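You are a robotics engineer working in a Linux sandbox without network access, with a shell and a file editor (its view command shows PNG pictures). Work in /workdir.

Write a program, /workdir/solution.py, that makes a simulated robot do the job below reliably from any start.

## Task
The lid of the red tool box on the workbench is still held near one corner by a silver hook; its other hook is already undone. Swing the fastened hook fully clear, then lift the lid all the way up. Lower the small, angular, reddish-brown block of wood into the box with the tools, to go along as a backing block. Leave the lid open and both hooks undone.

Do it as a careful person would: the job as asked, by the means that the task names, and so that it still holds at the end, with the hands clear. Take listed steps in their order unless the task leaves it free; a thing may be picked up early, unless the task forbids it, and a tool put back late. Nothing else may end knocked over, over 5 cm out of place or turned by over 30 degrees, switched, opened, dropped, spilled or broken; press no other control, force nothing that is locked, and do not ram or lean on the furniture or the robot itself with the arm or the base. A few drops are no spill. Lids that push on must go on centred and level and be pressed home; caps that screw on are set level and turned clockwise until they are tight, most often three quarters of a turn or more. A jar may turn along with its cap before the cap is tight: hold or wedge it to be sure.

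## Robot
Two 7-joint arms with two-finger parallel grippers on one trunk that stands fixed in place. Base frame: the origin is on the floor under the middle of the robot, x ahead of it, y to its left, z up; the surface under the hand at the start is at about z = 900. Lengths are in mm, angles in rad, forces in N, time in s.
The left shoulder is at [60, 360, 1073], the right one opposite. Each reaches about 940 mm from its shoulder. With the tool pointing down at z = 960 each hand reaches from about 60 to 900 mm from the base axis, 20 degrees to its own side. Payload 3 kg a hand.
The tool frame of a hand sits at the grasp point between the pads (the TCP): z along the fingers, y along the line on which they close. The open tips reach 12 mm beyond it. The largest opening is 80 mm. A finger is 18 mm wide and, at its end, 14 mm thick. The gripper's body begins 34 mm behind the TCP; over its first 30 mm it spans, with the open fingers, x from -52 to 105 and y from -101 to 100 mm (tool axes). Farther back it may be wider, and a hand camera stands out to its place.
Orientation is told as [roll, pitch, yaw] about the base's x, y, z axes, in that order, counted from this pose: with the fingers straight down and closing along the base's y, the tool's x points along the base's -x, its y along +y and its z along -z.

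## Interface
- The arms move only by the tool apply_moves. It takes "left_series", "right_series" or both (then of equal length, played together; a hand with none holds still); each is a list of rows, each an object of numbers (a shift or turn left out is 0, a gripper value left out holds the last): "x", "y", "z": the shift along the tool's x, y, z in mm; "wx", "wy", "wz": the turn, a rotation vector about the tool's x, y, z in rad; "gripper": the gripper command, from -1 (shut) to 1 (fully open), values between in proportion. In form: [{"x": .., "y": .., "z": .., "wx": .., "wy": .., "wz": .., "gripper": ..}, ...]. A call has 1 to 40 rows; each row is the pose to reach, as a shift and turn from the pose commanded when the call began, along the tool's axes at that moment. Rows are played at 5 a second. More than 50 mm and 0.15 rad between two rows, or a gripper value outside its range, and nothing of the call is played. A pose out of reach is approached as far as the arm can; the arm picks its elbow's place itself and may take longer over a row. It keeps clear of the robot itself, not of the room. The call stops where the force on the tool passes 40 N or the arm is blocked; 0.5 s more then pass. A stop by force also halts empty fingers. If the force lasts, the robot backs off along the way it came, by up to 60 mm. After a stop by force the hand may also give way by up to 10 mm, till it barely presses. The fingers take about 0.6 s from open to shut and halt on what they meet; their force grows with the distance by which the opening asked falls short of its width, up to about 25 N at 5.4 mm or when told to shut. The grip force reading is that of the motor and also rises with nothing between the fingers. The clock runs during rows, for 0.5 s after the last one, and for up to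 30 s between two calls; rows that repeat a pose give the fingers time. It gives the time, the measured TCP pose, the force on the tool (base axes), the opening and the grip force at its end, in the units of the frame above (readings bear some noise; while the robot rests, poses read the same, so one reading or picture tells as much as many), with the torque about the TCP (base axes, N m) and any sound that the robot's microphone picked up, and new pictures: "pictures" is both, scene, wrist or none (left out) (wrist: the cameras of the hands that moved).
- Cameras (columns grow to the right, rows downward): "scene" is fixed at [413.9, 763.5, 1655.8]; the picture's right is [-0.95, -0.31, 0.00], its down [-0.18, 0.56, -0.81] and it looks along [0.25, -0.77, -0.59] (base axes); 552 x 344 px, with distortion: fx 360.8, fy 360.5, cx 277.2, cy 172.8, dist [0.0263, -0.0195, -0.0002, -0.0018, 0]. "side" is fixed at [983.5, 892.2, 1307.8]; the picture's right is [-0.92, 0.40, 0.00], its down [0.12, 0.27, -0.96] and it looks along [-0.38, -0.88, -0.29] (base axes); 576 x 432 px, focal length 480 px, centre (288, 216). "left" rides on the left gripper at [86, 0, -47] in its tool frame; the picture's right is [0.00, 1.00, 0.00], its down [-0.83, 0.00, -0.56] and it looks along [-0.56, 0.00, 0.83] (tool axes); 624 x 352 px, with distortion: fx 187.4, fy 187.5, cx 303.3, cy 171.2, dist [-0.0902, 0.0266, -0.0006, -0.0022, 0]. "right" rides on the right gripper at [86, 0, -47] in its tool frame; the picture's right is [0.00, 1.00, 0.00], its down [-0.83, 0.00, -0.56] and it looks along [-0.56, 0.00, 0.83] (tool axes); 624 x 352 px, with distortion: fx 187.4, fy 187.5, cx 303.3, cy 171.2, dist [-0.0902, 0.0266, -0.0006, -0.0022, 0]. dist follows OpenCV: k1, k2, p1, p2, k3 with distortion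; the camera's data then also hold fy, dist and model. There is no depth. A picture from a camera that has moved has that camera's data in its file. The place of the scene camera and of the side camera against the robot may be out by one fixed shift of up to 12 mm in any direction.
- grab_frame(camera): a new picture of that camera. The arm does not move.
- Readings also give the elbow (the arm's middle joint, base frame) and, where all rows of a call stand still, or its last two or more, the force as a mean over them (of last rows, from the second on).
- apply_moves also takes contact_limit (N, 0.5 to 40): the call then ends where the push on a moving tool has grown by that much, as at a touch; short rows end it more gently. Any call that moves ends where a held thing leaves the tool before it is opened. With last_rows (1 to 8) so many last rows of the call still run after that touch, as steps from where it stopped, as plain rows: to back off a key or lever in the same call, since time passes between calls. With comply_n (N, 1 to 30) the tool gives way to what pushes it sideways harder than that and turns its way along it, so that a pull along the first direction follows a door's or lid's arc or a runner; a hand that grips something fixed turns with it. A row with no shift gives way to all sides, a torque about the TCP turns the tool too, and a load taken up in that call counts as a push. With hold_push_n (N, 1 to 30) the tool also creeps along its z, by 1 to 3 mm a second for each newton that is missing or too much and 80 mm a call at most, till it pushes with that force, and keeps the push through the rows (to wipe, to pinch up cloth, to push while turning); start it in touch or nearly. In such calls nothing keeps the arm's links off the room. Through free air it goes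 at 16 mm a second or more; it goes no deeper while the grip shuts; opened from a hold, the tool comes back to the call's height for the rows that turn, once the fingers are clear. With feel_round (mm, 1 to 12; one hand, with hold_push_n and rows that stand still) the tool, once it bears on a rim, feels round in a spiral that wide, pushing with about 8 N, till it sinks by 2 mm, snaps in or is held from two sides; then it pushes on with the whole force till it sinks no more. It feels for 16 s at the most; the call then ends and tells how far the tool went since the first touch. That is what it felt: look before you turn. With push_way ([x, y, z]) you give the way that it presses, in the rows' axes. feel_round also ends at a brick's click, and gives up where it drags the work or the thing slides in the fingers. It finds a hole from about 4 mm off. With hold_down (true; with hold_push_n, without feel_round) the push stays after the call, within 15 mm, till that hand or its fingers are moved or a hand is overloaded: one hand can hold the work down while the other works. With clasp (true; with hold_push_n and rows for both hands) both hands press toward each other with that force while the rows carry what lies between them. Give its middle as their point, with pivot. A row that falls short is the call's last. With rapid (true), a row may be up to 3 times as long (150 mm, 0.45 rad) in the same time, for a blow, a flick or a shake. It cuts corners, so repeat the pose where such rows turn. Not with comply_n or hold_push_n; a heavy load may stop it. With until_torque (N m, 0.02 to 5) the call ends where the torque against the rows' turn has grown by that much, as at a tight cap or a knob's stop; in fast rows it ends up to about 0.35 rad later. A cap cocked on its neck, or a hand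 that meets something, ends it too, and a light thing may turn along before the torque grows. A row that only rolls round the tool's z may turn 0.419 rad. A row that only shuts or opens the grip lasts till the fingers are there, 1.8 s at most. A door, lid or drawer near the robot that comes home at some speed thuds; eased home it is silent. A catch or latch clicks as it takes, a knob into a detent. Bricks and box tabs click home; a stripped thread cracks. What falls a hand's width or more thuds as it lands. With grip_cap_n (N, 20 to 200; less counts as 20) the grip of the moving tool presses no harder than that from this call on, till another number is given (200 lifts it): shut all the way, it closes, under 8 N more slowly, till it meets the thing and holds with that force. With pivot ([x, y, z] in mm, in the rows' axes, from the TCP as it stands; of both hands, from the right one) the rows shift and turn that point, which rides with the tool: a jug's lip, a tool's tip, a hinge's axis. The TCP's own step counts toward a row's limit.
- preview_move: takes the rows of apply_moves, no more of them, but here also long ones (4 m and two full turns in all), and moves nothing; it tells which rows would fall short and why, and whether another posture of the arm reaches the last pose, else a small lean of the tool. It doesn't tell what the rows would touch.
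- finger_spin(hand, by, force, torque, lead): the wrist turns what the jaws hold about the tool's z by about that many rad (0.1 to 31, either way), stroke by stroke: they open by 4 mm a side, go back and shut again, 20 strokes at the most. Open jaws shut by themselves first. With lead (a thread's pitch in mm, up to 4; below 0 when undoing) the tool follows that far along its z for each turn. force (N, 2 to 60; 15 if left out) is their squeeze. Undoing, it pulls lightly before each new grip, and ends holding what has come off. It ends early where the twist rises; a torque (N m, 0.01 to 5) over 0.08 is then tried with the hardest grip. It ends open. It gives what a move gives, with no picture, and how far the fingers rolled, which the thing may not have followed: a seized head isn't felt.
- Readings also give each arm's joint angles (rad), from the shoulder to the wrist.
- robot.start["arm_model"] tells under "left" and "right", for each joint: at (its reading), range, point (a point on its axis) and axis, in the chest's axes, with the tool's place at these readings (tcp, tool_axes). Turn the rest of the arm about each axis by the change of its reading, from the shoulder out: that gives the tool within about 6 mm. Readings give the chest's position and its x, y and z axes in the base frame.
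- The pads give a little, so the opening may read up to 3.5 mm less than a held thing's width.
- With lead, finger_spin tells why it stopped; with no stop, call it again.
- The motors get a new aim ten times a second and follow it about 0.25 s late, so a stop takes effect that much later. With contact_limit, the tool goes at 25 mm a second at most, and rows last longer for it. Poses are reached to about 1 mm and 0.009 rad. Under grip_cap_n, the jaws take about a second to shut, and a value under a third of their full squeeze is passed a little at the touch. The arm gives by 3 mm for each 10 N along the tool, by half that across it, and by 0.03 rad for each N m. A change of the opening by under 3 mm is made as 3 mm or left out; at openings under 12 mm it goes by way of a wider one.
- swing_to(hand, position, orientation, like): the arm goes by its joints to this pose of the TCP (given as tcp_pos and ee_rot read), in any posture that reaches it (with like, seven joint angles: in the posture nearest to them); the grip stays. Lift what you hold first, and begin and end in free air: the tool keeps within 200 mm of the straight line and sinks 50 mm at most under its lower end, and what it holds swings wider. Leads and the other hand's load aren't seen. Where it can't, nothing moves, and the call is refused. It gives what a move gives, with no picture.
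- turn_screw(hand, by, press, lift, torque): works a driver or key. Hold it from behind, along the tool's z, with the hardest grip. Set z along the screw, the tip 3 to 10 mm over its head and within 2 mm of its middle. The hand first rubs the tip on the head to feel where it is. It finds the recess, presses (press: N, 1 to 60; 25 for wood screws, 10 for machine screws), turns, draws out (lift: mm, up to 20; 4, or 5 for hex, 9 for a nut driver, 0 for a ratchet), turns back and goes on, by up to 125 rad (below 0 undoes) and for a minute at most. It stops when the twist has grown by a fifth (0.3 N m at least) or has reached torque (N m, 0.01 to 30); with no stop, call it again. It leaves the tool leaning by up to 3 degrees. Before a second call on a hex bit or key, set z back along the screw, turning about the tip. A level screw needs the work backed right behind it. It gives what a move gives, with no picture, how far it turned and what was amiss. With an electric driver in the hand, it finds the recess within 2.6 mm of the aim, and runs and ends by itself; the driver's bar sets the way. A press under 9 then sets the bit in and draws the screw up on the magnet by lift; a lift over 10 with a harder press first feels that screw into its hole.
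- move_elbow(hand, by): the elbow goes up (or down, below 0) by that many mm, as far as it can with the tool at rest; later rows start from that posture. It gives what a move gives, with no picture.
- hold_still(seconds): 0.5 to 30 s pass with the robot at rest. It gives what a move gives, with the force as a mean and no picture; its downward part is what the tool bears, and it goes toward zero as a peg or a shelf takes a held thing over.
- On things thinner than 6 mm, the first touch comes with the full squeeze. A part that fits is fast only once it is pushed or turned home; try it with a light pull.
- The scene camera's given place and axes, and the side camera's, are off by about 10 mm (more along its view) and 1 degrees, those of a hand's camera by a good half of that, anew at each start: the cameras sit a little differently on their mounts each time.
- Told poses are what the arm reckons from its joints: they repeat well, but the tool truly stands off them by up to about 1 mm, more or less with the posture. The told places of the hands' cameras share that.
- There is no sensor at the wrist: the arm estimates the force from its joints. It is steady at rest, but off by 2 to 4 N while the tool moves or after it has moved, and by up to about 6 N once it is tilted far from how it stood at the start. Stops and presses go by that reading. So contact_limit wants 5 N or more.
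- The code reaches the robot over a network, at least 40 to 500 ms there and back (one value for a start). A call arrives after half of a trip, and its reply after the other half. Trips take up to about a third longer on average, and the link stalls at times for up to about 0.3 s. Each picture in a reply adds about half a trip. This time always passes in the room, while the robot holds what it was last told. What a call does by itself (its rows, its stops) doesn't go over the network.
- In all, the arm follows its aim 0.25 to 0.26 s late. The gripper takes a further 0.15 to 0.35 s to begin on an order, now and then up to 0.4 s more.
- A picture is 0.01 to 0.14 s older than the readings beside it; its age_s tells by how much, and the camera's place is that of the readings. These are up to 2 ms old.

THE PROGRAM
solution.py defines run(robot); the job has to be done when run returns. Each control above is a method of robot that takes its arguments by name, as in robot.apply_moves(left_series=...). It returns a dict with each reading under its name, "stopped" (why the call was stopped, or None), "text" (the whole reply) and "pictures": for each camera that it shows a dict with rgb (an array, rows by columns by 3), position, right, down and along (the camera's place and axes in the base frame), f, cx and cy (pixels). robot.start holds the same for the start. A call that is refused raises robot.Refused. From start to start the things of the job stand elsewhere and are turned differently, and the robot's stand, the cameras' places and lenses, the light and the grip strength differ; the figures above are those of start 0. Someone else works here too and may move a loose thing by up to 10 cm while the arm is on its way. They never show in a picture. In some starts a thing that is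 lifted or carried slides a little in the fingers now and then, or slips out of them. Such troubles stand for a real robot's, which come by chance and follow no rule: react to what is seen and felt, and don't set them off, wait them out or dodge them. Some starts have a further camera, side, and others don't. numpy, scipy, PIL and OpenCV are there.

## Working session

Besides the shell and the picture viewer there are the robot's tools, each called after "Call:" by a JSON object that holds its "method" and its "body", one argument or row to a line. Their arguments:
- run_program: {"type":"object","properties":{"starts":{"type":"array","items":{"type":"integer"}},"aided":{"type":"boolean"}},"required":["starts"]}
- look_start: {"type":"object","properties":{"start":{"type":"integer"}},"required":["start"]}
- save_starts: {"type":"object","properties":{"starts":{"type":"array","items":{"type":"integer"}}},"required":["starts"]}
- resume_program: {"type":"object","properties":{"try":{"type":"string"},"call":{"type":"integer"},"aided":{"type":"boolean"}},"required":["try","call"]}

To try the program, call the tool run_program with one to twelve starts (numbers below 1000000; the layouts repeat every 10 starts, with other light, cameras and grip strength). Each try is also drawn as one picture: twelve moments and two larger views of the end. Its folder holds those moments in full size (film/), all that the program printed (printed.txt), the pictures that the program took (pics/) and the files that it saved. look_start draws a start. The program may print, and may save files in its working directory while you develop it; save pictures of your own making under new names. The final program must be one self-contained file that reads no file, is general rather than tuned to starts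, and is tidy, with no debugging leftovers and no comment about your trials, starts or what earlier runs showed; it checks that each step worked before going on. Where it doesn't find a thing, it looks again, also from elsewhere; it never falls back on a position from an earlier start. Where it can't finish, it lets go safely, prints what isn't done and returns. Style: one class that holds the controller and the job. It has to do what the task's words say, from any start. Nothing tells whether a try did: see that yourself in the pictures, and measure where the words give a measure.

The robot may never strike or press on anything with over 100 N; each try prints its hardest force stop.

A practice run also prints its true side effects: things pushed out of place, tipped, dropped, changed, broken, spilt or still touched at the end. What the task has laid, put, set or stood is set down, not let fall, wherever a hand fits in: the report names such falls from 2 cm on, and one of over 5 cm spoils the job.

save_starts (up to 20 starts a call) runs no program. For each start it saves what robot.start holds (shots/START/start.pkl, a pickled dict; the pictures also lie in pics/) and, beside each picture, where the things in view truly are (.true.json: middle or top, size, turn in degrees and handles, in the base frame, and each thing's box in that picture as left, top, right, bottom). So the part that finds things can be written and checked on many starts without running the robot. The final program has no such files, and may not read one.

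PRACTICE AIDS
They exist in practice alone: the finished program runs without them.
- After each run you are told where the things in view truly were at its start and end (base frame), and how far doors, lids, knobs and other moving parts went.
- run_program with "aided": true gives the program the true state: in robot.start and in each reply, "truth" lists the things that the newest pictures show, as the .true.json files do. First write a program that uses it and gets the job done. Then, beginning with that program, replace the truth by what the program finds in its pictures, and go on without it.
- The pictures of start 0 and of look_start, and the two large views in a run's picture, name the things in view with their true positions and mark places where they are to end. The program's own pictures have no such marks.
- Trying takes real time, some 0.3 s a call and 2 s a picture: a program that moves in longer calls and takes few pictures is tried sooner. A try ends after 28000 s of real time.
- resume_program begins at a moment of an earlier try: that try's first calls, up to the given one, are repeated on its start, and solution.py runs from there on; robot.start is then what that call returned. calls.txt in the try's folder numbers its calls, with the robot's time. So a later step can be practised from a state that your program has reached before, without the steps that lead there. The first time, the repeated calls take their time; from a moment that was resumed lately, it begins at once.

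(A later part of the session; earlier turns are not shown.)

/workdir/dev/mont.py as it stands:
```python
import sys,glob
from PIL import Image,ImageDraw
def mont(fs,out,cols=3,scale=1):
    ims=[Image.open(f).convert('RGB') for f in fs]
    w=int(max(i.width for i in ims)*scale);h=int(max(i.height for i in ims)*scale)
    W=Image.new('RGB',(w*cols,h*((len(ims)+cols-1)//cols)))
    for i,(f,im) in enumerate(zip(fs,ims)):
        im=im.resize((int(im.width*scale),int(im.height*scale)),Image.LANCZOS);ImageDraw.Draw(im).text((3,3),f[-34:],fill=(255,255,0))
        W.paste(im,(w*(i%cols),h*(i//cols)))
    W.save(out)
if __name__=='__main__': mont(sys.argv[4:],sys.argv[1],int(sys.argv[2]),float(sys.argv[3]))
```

View /tmp/m.png

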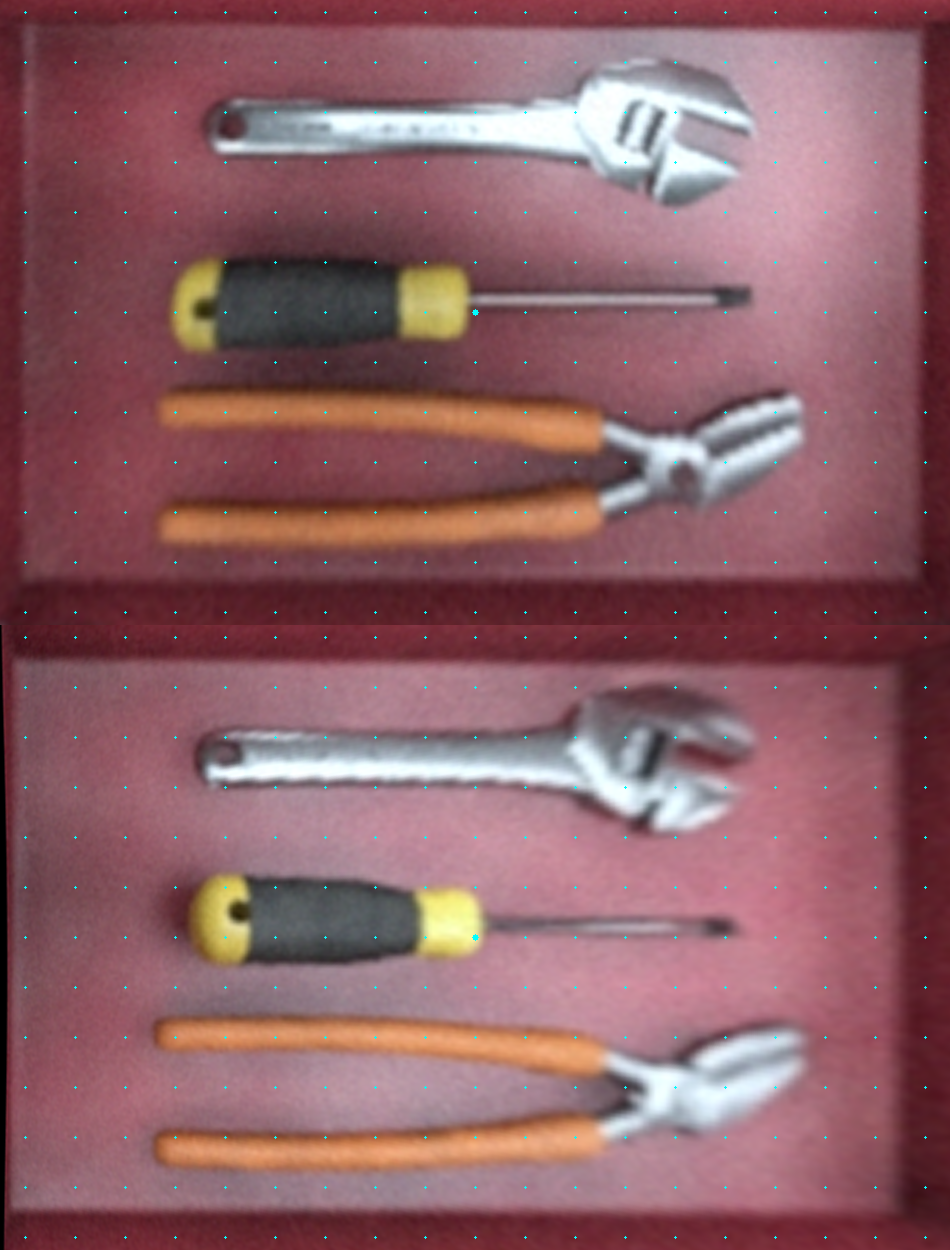

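View /workdir/runs/006_start1/film.png

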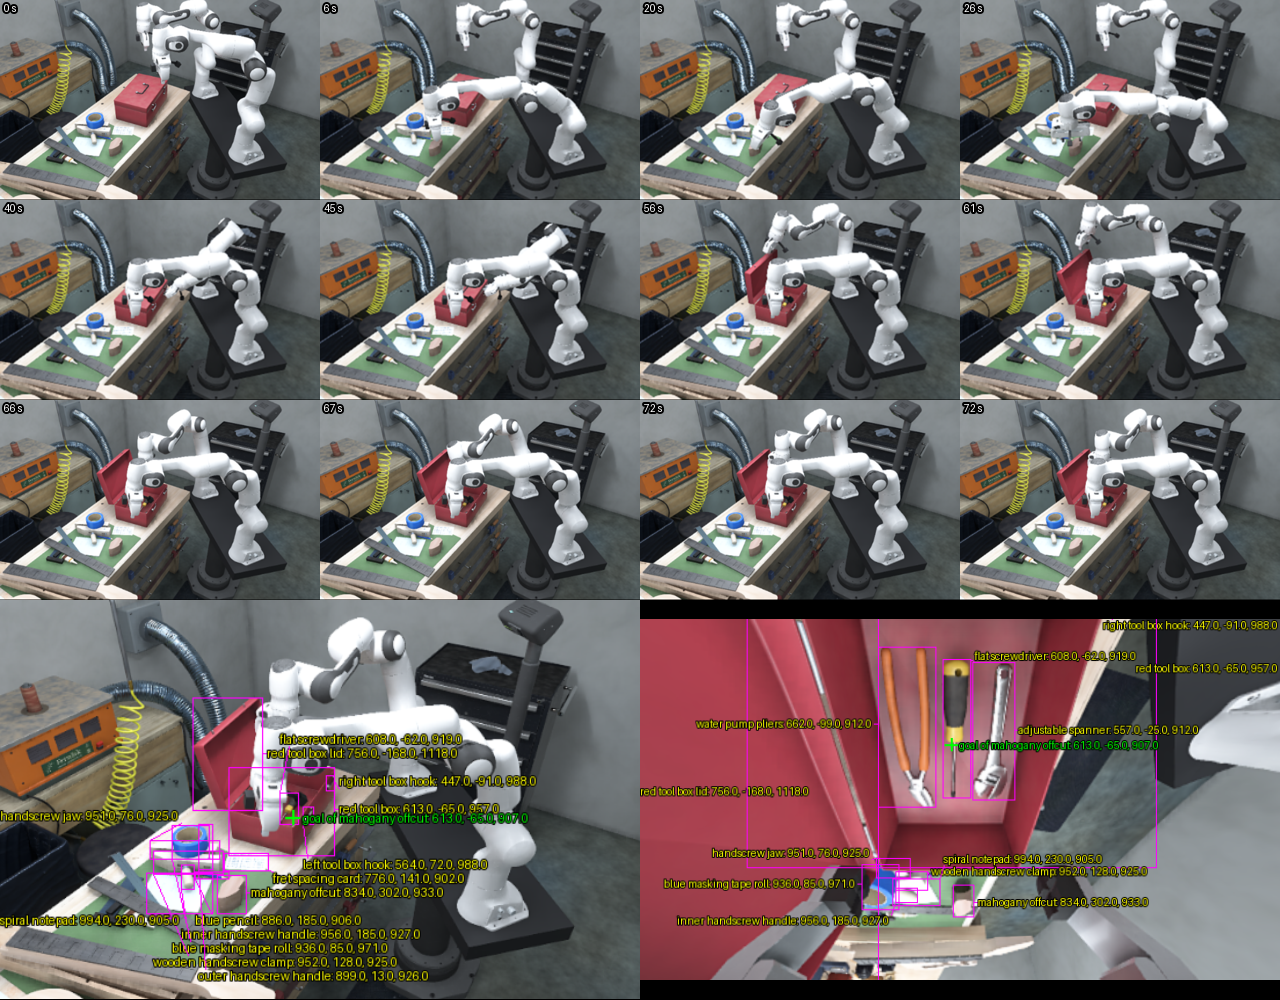

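```bash
cd /workdir; ls; ls dev runs shots; cat dev/base.py
```

```text
dev
pics
runs
shots
solution.py
start0
summ.py
dev:
base.py
blk.pkl
blk.py
crop.py
e1.py
e2.py
e3.py
e4.py
e5.py
geo.pkl
geo.py
inn.py
kin.py
mont.py
t1.py

runs:
002_start0
003_start0
004_start0
005_start0
006_start1

shots:
0
1
10
11
12
13
14
15
16
17
18
19
2
3
4
5
6
7
8
9
import math, pickle
import numpy as np, cv2
from scipy.spatial.transform import Rotation as Rot
R0=np.diag([-1.,1.,-1.]); Z=np.array([0,0,1.])
def pose(R,p):
    T=np.eye(4);T[:3,:3]=R;T[:3,3]=p;return T
def rv(v): return Rot.from_rotvec(v).as_matrix()
def unit(v): v=np.asarray(v,float);return v/np.linalg.norm(v)
def axes(z,x):
    z=unit(z);x=unit(x-z*(z@x));return np.column_stack([x,np.cross(z,x),z])
class B:
    def __init__(s,robot):
        s.r=robot;s.last=robot.start;s.log=[];s.truth={};s.upd(robot.start)
    def upd(s,r):
        s.last={**s.last,**r}
        t=r.get('truth')
        if t:
            if isinstance(t,dict): t=t.get('things',t)
            for k in t: s.truth[k['name']]=k
        if r.get('pictures'):
            for c,p in r['pictures'].items():
                s.log.append(dict(cam=c,pic=p,T={h:s.tcp(h) for h in('left','right')},open={h:s.last[h+'_opening'] for h in('left','right')},truth=dict(s.truth)))
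        return r
    def tcp(s,h):
        return pose(Rot.from_euler('xyz',s.last[h+'_ee_rot']).as_matrix()@R0,s.last[h+'_tcp_pos'])
    def rows(s,T0,Ts,step=45,ang=0.13,grip=None):
        out=[];A=T0
        for T in Ts:
            w=Rot.from_matrix(A[:3,:3].T@T[:3,:3]).as_rotvec();d=T[:3,3]-A[:3,3]
            n=max(1,int(math.ceil(max(np.linalg.norm(d)/step,np.linalg.norm(w)/ang))))
            for i in range(1,n+1):
                P=np.linalg.inv(T0)@pose(A[:3,:3]@rv(w*i/n),A[:3,3]+d*i/n)
                r=dict(zip(('x','y','z','wx','wy','wz'),map(float,[*P[:3,3],*Rot.from_matrix(P[:3,:3]).as_rotvec()])))
                if grip is not None:r['gripper']=grip
                out.append(r)
            A=T
        return out
    def move(s,h,Ts,step=45,ang=0.13,grip=None,base=None,**k):
        if not isinstance(Ts,list):Ts=[Ts]
        rows=s.rows(s.tcp(h) if base is None else base,Ts,step,ang,grip)
        r=s.upd(s.r.apply_moves(**{h+'_series':rows},**k))
        E=np.linalg.inv(Ts[-1])@s.tcp(h)
        print(h,'t',r['clock'],'err',np.round(s.tcp(h)[:3,3]-Ts[-1][:3,3],1),round(Rot.from_matrix(E[:3,:3]).magnitude(),3),'F',r[h+'_ft_force'],'op',r[h+'_opening'],r[h+'_gripper_force'],'q',r[h+'_joint angles'],r['stopped'])
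        ex=[l for l in r['text'].split('\n') if not l.startswith(('left_','right_','clock','chest','left joints','right joints'))]
        if ex: print('   ',ex)
        return r
    def grip(s,h,g,**k):
        r=s.upd(s.r.apply_moves(**{h+'_series':[{'gripper':g}]},**k));print('grip',h,r[h+'_opening'],r[h+'_gripper_force'],r[h+'_ft_force']);return r
    def grab(s,c): return s.upd(s.r.grab_frame(camera=c))
    def save(s,n='log.pkl'): pickle.dump(s.log,open(n,'wb'))
    def boxframe(s):
        from scipy.optimize import least_squares
        T=s.truth
        L=[('right tool box hook','pivot',(-119,-99.8)),('left tool box hook','pivot',(-119,99.8)),('red tool box lid','pivot',(115,0)),('red tool box','centre',(0,0))]
        L=[(np.array(T[n][k][:2]),np.array(l)) for n,k,l in L if n in T]
        f=lambda p:np.concatenate([rv(Z*p[2])[:2,:2]@l+p[:2]-w for w,l in L])
        b=T['red tool box'];r=least_squares(f,[*b['centre'][:2],math.radians(b['yaw'])])
        return pose(rv(Z*r.x[2]),[*r.x[:2],900])
def front(Bx,p,t,yaw=0,roll=0):
    t=math.radians(t)
    R=rv(Z*math.radians(yaw))@axes([math.sin(t),0,-math.cos(t)],np.array([-math.cos(t),0,-math.sin(t)]))@rv(Z*math.radians(roll))
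    return Bx@pose(R,p)
def at(Bx,p,t,pt=(-9,0,12),yaw=0):
    T=front(Bx,p,t,yaw);T[:3,3]-=T[:3,:3]@np.array(pt,float);return T
def hinge(Bx,a):
    H=pose(np.eye(3),[115,0,115]);return Bx@H@pose(rv([0,math.radians(a),0]),[0,0,0])@np.linalg.inv(H)
```

```bash
cd /workdir; cat dev/geo.py; echo ------; cat dev/kin.py; echo -----; cat dev/e5.py
```

```text
from kin import *
from scipy.optimize import least_squares
from scipy.ndimage import map_coordinates
import itertools
np.set_printoptions(precision=2,suppress=True,linewidth=160)
def campose(p):
    R=np.column_stack([p['right'],p['down'],p['along']]);U,_,V=np.linalg.svd(R);return pose(U@V,p['position'])
def distort(p,n):
    k1,k2,p1,p2,k3=p.get('dist',[0]*5);x,y=n[...,0],n[...,1];r=x*x+y*y;g=1+r*(k1+r*(k2+r*k3))
    return np.stack([p['f']*(x*g+2*p1*x*y+p2*(r+2*x*x))+p['cx'],p.get('fy',p['f'])*(y*g+p1*(r+2*y*y)+2*p2*x*y)+p['cy']],-1)-0.5
def tf(T,P): return P@T[:3,:3].T+T[:3,3]
def cuboid(lo,hi): return np.array(list(itertools.product(*zip(lo,hi))),float)
def rcub(lo,hi,r):
    lo=np.array(lo,float);hi=np.array(hi,float);out=[]
    for sg in itertools.product((-1,1),repeat=3):
        c=np.where(np.array(sg)<0,lo+r,hi-r)
        for d in [(1,0,0),(0,1,0),(0,0,1),(.707,.707,0),(.707,0,.707),(0,.707,.707)]: out.append(c+r*np.array(d)*sg)
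    return np.array(out)
def cyl(u0,u1,v,z,r,n=16):
    a=np.arange(n)*2*np.pi/n;return np.array([[u,v+r*math.cos(t),z+r*math.sin(t)] for u in(u0,u1) for t in a])
G0=dict(bu=113,bv=180,lu=115,lv=181,top=149,r=2,rb=2,hubr=7,hubu=-122,pu0=-121,pu1=-117,s0=-11,s1=-5,sz0=-5,sz1=45,tz0=40,tv=9,pegz=126,pegr=3.5,pegu=-125,hv=100,z0=0)
def solids(g):
    S=[(rcub([-g['bu'],-g['bv'],g['z0']],[g['bu'],g['bv'],116],g['rb']),0),(rcub([-g['lu'],-g['lv'],115],[g['lu'],g['lv'],g['top']],g['r']),0)]
    for v,a in((-g['hv'],0),(g['hv'],80)):
        H=pose(rv([math.radians(a),0,0]),[0,v,90])
        S+=[(tf(H,cyl(g['hubu'],-g['bu'],0,0,g['hubr'])),1),(tf(H,cuboid([g['pu0'],g['s0'],g['sz0']],[g['pu1'],g['s1'],g['sz1']])),1),(tf(H,cuboid([g['pu0'],g['s0'],g['tz0']],[g['pu1'],g['tv'],g['sz1']])),1),(cyl(g['pegu'],-g['lu'],v,g['pegz'],g['pegr']),1)]
    return S
def redness(rgb):
    a=rgb.astype(np.float32);return (a[...,0]-a[...,1]-1.0*np.maximum(a[...,1]-a[...,2],0))/(a.sum(-1)+30)
def samples(p,C,S):
    I=np.linalg.inv(C);H=[];out=[]
    for V,k in S:
        c=tf(I,V)
        if c[:,2].min()<5: H.append(None);continue
        n=c[:,:2]/c[:,2:];idx=cv2.convexHull(n.astype(np.float32),returnPoints=False).ravel();H.append((idx,n))
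    off=np.cumsum([0]+[len(V) for V,k in S])
    for si,(V,k) in enumerate(S):
        if H[si] is None: continue
        idx,n=H[si];cen=n[idx].mean(0)
        for a,b in zip(idx,np.roll(idx,-1)):
            L=np.linalg.norm(n[a]-n[b])*p['f'];m=max(1,min(40,int(L/(3 if k else 6))))
            if L<1: continue
            for t in (np.arange(m)+.5)/m:
                P=V[a]*(1-t)+V[b]*t;c=tf(I,P);x=c[:2]/c[2]
                if x@x>3.2: continue
                d=unit(n[b]-n[a]);nn=np.array([d[1],-d[0]]);nn*=np.sign(nn@(x-cen))
                o=x+nn*3/p['f']
                ins=[H[j] is not None and cv2.pointPolygonTest(H[j][1][H[j][0]].astype(np.float32),tuple(map(float,o)),False)>0 for j in range(len(S))]
                o2=x+nn*.3/p['f']
                ins2=[H[j] is not None and cv2.pointPolygonTest(H[j][1][H[j][0]].astype(np.float32),tuple(map(float,o2)),False)>0 for j in range(len(S))]
                if k==0 and any((ins[j] or ins2[j]) for j in range(len(S)) if j!=si): continue
                if k==1 and (C[0,3]>-125 or any((ins[j] or ins2[j]) for j in range(2,len(S)) if j!=si)): continue
                q=distort(p,x);dq=unit(distort(p,x+d*1e-3)-q);N=np.array([dq[1],-dq[0]]);N*=np.sign(N@nn)
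                out.append((off[si]+a,off[si]+b,t,k,*q,*N))
    return np.array(out).reshape(-1,8)
def search(p,s,rad):
    rgb=p['rgb'].astype(np.float32);red=redness(rgb);h,w=red.shape
    ts=np.arange(-rad-3,rad+3.01,.5);X=s[:,4:6,None]+s[:,6:8,None]*ts
    prof=map_coordinates(cv2.GaussianBlur(red,(0,0),.7),[X[:,1],X[:,0]],order=1,mode='nearest')*np.where(s[:,3:4]>0,1,-1)
    g=prof[:,6:]-prof[:,:-6];g=g[:,3:-3];j=g.argmax(1);st=g.max(1);t0=ts[6:-6][j]
    tt=np.arange(-2.5,2.51,.25);X=s[:,4:6,None]+s[:,6:8,None]*(t0[:,None,None]+tt)
    col=np.stack([map_coordinates(rgb[...,c],[X[:,1],X[:,0]],order=1,mode='nearest') for c in range(3)],-1)
    a=col[:,:2].mean(1);b=col[:,-2:].mean(1);d=b-a
    lum=np.array([.3,.59,.11]);
    al=np.clip(((col-a[:,None])*d[:,None]).sum(-1)/((d*d).sum(-1)[:,None]+1e-6),0,1)
    t=t0+(0.5-al.mean(1))*5.25
    E=s[:,4:6]+s[:,6:8]*t[:,None]
    ok=(st>0.07)&(E[:,0]>4)&(E[:,0]<w-5)&(E[:,1]>4)&(E[:,1]<h-5)&(abs(t)<=rad+.5)
    return E,ok
def corr(x): return pose(rv(np.array(x[3:6])/57.3),x[:3])
if __name__=='__main__':
    log=pickle.load(open('../runs/003_start0/log.pkl','rb'));log=[l for l in log if l['cam'] in('left','right')]
    Bx=truebox(load(0)[1]);keys=list(G0)
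    x=np.r_[np.zeros(16),[G0[k] for k in keys]];x0=x.copy()
    sig=np.r_[[4,4,4,.5,.5,.5]*2,[1,1,.2,.2],[.3 if k in('bu','bv','hv') else 3 for k in keys]]
    def cams(x):
        Bi=np.linalg.inv(Bx@pose(rv(Z*x[15]/57.3),x[12:15]))
        return [Bi@campose(l['pic'])@corr(x[:6] if l['cam']=='left' else x[6:12]) for l in log]
    for it,rad in enumerate([14,8,4,3,2,2,2]):
        S=solids(dict(zip(keys,x[16:])));M=[]
        for l,C in zip(log,cams(x)):
            s=samples(l['pic'],C,S)
            if it<2: s=s[s[:,3]==0]
            if len(s)==0: M.append((s,s[:,:2]));continue
            E,ok=search(l['pic'],s,rad);M.append((s[ok],E[ok]))
        def res(x):
            V=np.vstack([v for v,k in solids(dict(zip(keys,x[16:])))]);r=[]
            for l,C,(s,E) in zip(log,cams(x),M):
                P=V[s[:,0].astype(int)]*(1-s[:,2:3])+V[s[:,1].astype(int)]*s[:,2:3];c=tf(np.linalg.inv(C),P)
                r.append(((distort(l['pic'],c[:,:2]/c[:,2:])-E)*s[:,6:8]).sum(1))
            return np.r_[np.concatenate(r),(x-x0)/sig*(np.r_[np.ones(16),np.ones(len(keys))*(30 if it<3 else 1)])]
        r=least_squares(res,x,loss='soft_l1',f_scale=max(.4,rad/6),max_nfev=10);x=r.x
        print(it,len(r.fun),np.median(abs(r.fun)),x[:16])
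    print({k:round(v,2) for k,v in zip(keys,x[16:])})
    pickle.dump(x,open('geo.pkl','wb'))
    S=solids(dict(zip(keys,x[16:])));ims=[]
    for i,(l,C) in enumerate(zip(log,cams(x))):
        s=samples(l['pic'],C,S);im=cv2.resize(l['pic']['rgb'],None,fx=3,fy=3,interpolation=cv2.INTER_CUBIC)
        for q in s: cv2.circle(im,tuple(int(round((a+.5)*3-.5)) for a in q[4:6]),1,(0,255,0),-1)
        cv2.imwrite(f'/tmp/o{i:02d}.png',im[...,::-1])
------
import numpy as np, pickle, math, json, glob
from base import *
def skew(a): return np.array([[0,-a[2],a[1]],[a[2],0,-a[0]],[-a[1],a[0],0]])
class Arm:
    def __init__(s,start,h):
        m=start['arm_model'][h];C=np.array(start['chest axes']).T;c=np.array(start['chest position'])
        s.q0=np.array(m['at']);s.lim=np.array(m['range']);s.P=np.array(m['point'])@C.T+c;s.A=np.array([unit(a) for a in np.array(m['axis'])@C.T])
        s.T0=pose(Rot.from_matrix(C@np.array(m['tool_axes']).T).as_matrix(),C@m['tcp']+c);s.K=[skew(a) for a in s.A];s.K2=[k@k for k in s.K]
    def fk(s,q):
        R=np.eye(3);t=np.zeros(3);P=[];A=[]
        for i in range(7):
            P.append(R@s.P[i]+t);A.append(R@s.A[i]);d=q[i]-s.q0[i]
            Q=np.eye(3)+math.sin(d)*s.K[i]+(1-math.cos(d))*s.K2[i]
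            t=t+R@(s.P[i]-Q@s.P[i]);R=R@Q
        return pose(R,t)@s.T0,np.array(P),np.array(A)
    def ik(s,T,q,n=60,margin=0.05,rest=None):
        q=np.array(q,float);lo,hi=s.lim[:,0]+margin,s.lim[:,1]-margin;lo[3]=0.5
        for it in range(n):
            F,P,A=s.fk(q);e=np.r_[(T[:3,3]-F[:3,3])/300,cv2.Rodrigues(T[:3,:3]@F[:3,:3].T)[0].ravel()]
            if np.abs(e).max()<1e-3 and (rest is None or it>8): break
            J=np.vstack([np.cross(A,F[:3,3]-P).T/300,A.T])
            free=np.ones(7)
            for _ in range(3):
                Jf=J*free;Ji=Jf.T@np.linalg.inv(Jf@Jf.T+1e-3*np.eye(6));d=Ji@e
                if rest is not None and it<8: d+=(np.eye(7)-Ji@Jf)@((rest-q)*free*0.3)
                bad=((q<=lo)&(d<0))|((q>=hi)&(d>0))
                if not (bad&(free>0)).any():break
                free[bad]=0
            q=np.clip(q+d*min(1,0.4/max(np.abs(d).max(),1e-9)),lo,hi)
        return q,np.abs(e).max()<2e-3
def load(s):
    d=pickle.load(open(f'/workdir/shots/{s}/start.pkl','rb'));T={}
    for f in glob.glob(f'/workdir/shots/{s}/pics/*.true.json'):
        for t in json.load(open(f))['things']: T[t['name']]=t
    return d,T
def truebox(T):
    from scipy.optimize import least_squares
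    L=[('right tool box hook','pivot',(-119,-99)),('left tool box hook','pivot',(-119,99)),('red tool box lid','pivot',(115,0)),('red tool box','centre',(0,0))]
    L=[(np.array(T[n][k][:2]),np.array(l)) for n,k,l in L if n in T]
    f=lambda p:np.concatenate([rv(Z*p[2])[:2,:2]@l+p[:2]-w for w,l in L])
    b=T['red tool box'];r=least_squares(f,[*b['centre'][:2],math.radians(b['yaw'])])
    return pose(rv(Z*r.x[2]),[*r.x[:2],900])
-----
def run(robot):
    b=B(robot)
    b.grab('left')
    Bx=b.boxframe();I=np.linalg.inv(Bx)
    def rep():
        T=I@b.tcp('right');print('   K',np.round((T@[-9,0,12,1])[:3],1),'Fbox',np.round(I[:3,:3]@b.last['right_ft_force'],1),{k[:12]:v.get('now') for k,v in b.truth.items() if 'tool box' in k},b.truth['red tool box']['centre'],b.truth['red tool box lid']['now'])
    c=np.array(b.truth['mahogany offcut']['centre'])
    b.move('left',front(Bx,[-250,200,330],10,0))
    for y,t,d,dz in [(0,10,60,150),(0,0,10,110),(0,15,50,60),(40,15,50,70),(80,10,50,70),(120,0,50,70),(60,0,-40,110),(-40,15,50,70),(-80,10,50,70),(-120,0,50,70),(-60,0,-40,110),(0,10,100,250)]:
        dd=-d*np.array([math.cos(math.radians(y)),math.sin(math.radians(y)),0])+dz*Z
        T=front(np.eye(4),c+dd,t,y)
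        b.move('left',[T,T,T],pictures='wrist')
    b.move('right',front(Bx,[-190,-100,300],20,0),grip=-1)
    b.move('right',at(Bx,[-140,-85,110],50))
    b.move('right',at(Bx,[-116,-85,110],50),step=5)
    b.move('right',[at(Bx,[-116,v,z],50) for v,z in((-116,110),(-124,102),(-124,90))],step=3,contact_limit=6)
    b.move('right',at(Bx,[-140,-124,115],50),grip=-.4,pictures='wrist');rep()
    c=(0,0,9.5);t0,t1=60,15;s=-113-8.7
    b.move('right',at(Bx,[-140,-100,130],t0,c));rep()
    b.move('right',at(Bx,[s,-100,130],t0,c),step=5,pictures='wrist');rep()
    b.grip('right',-1,pictures='wrist');rep()
    prev=0;base=b.tcp('right')
    for a in (15,30,45,60,75,90,104):
        Ts=[at(hinge(Bx,x),[s,-100,130],t0+x*(105-t0+t1)/105,c) for x in np.linspace(prev,a,6)[1:]]
        b.move('right',Ts,pictures='wrist',base=base);rep();prev=a;base=Ts[-1]
    b.grip('right',-.4,pictures='wrist');rep()
    b.move('right',b.tcp('right')@pose(np.eye(3),[0,0,-50]),grip=1,pictures='wrist');rep()
    for p,t,y in [([-60,-100,380],0,0),([-30,0,260],0,0),([-20,0,200],-15,0),([0,-60,200],0,90),([0,-20,260],0,90)]:
        T=front(Bx,p,t,y);b.move('right',[T,T],pictures='both')
    b.save()
```

```bash
cd /workdir; python3 dev/mont.py /tmp/m1.png 3 1 $(for i in 0 1 2 3 4 5 6 7 8 9; do ls shots/$i/pics/*scene.png; done); python3 dev/mont.py /tmp/m2.png 3 1 $(for i in 0 1 2 3 4 5 6 7 8 9; do ls shots/$i/pics/*left.png; done);  python3 dev/mont.py /tmp/m3.png 3 1 $(for i in 0 1 2 3 4 5 6 7 8 9; do ls shots/$i/pics/*right.png; done); cat dev/blk.py; ls runs/006_start1/pics | head -80
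```

```text
from geo import *
log=[l for l in pickle.load(open('../runs/006_start1/log.pkl','rb')) if l['cam']=='left']
ids=[0,1,3,4,6,7,8,10,11,12,14,15,16,18];print(len(log))
import os;print(sorted(f for f in os.listdir('../runs/006_start1/pics') if 'left.png' in f))
V=dict(zip(ids,log))
O={4:(0,0,245,110,dict(A=(370,403),B=(185,355),C=(47,238),D=(62,157),E=(155,114),F=(301,209),G=(321,198),a=(392,350),b=(372,280),e=(168,62),d=(64,150),g=(300,95))),
8:(3,0,250,150,dict(A=(1497,402),B=(1507,298),C=(1647,200),D=(1769,214),E=(1817,266),F=(1727,346),G=(1737,354),c=(1648,117),e=(1795,148),d=(1758,138),p=(1540,92))),
10:(0,1,245,155,dict(A=(36,870),B=(139,758),C=(351,694),D=(437,733),E=(443,798),F=(301,861),G=(305,871),p=(182,562),c=(346,630),d=(424,672))),
11:(1,1,270,105,dict(A=(531,915),B=(553,722),C=(705,554),D=(838,572),E=(888,660),F=(785,806),G=(797,818))),
7:(2,0,245,145,dict(A=(1181,401),B=(1056,330),C=(1037,232),D=(1137,199),E=(1254,216),F=(1284,304),G=(1305,306),e=(1253,76),c=(1049,150))),
12:(2,1,248,140,dict(A=(1388,838),E=(971,787),D=(953,826),F=(1162,781),G=(1164,768),q=(1110,568),e=(1000,660))),
14:(3,1,250,145,dict(A=(1866,765),G=(1547,782),F=(1556,796),E=(1452,853))),
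16:(1,2,235,125,dict(A=(872,1170),B=(794,1360),C=(672,1442),D=(580,1438),E=(521,1389),F=(573,1285),G=(553,1273)))}
names='ABCDEFG';obs=[]
px=lambda i,q:np.array([O[i][2]+(q[0]/.98-480*O[i][0])/4-.5,O[i][3]+(q[1]/.98-500*O[i][1])/4-.5])
for i in O:
    for n,q in O[i][4].items():
        if n in names: obs.append((i,names.index(n),px(i,q)))
Bk=pose(rv(Z*math.radians(-115)),[834,302,902])
def pr(x,i,P):
    c=tf(np.linalg.inv(campose(V[i]['pic'])@corr(x[:6]))@Bk,P);return distort(V[i]['pic'],c[...,:2]/c[...,2:])
def res(x):
    return np.r_[np.concatenate([pr(x,i,np.r_[x[6+2*k:8+2*k],61])-q for i,k,q in obs]),x[:6]/[5,5,5,.5,.5,.5]]
r=least_squares(res,np.zeros(20),loss='soft_l1');x=r.x;print(np.std(r.fun),x[:6]);print(dict(zip(names,x[6:].reshape(-1,2).round(1).tolist())))
# lower points on the vertical edges
for i,n,k in [(8,'c','C'),(10,'c','C'),(7,'c','C'),(8,'d','D'),(10,'d','D'),(4,'d','D'),(7,'e','E'),(4,'e','E'),(12,'e','E'),(8,'e','E')]:
    p=x[6:].reshape(-1,2)[names.index(k)];r=least_squares(lambda z:pr(x,i,np.r_[p,z])-px(i,O[i][4][n]),[30]);print(i,n,r.x,r.fun)
for i,n,z in [(8,'p',0),(10,'p',0),(12,'q',0),(4,'a',61),(4,'b',61),(4,'g',0)]:
    r=least_squares(lambda p:pr(x,i,np.r_[p,z])-px(i,O[i][4][n]),[0,0]);print(i,n,r.x)
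pickle.dump(x,open('blk.pkl','wb'))
# top view, rectified
g=np.stack(np.meshgrid(np.arange(-60,60,.2),np.arange(40,-40,-.2)),-1);P=np.concatenate([g,np.full(g.shape[:2]+(1,),61.)],-1)
ims=[]
for i in (4,11,16,15):
    q=pr(x,i,P).astype(np.float32);im=cv2.remap(V[i]['pic']['rgb'],q[...,0],q[...,1],cv2.INTER_CUBIC)
    for a in range(-60,60,10):
        for b_ in range(-40,40,10): cv2.circle(im,((a+60)*5,(40-b_)*5),3 if a==b_==0 else 1,(0,0,255),-1)
    ims.append(im)
cv2.imwrite('/tmp/m.png',np.vstack([np.hstack(ims[:2]),np.hstack(ims[2:])])[...,::-1])
000_left.json
000_left.png
000_right.json
000_right.png
000_scene.json
000_scene.png
000_side.json
000_side.png
001_left.json
001_left.png
003_left.json
003_left.png
004_left.json
004_left.png
006_left.json
006_left.png
007_left.json
007_left.png
008_left.json
008_left.png
010_left.json
010_left.png
011_left.json
011_left.png
012_left.json
012_left.png
014_left.json
014_left.png
015_left.json
015_left.png
016_left.json
016_left.png
018_left.json
018_left.png
025_right.json
025_right.png
027_right.json
027_right.png
028_right.json
028_right.png
030_right.json
030_right.png
031_right.json
031_right.png
032_right.json
032_right.png
034_right.json
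034_right.png
035_right.json
035_right.png
036_right.json
036_right.png
038_right.json
038_right.png
039_right.json
039_right.png
040_right.json
040_right.png
042_right.json
042_right.png
042_scene.json
042_scene.png
043_right.json
043_right.png
043_scene.json
043_scene.png
044_right.json
044_right.png
044_scene.json
044_scene.png
045_right.json
045_right.png
045_scene.json
045_scene.png
046_right.json
046_right.png
046_scene.json
046_scene.png
```

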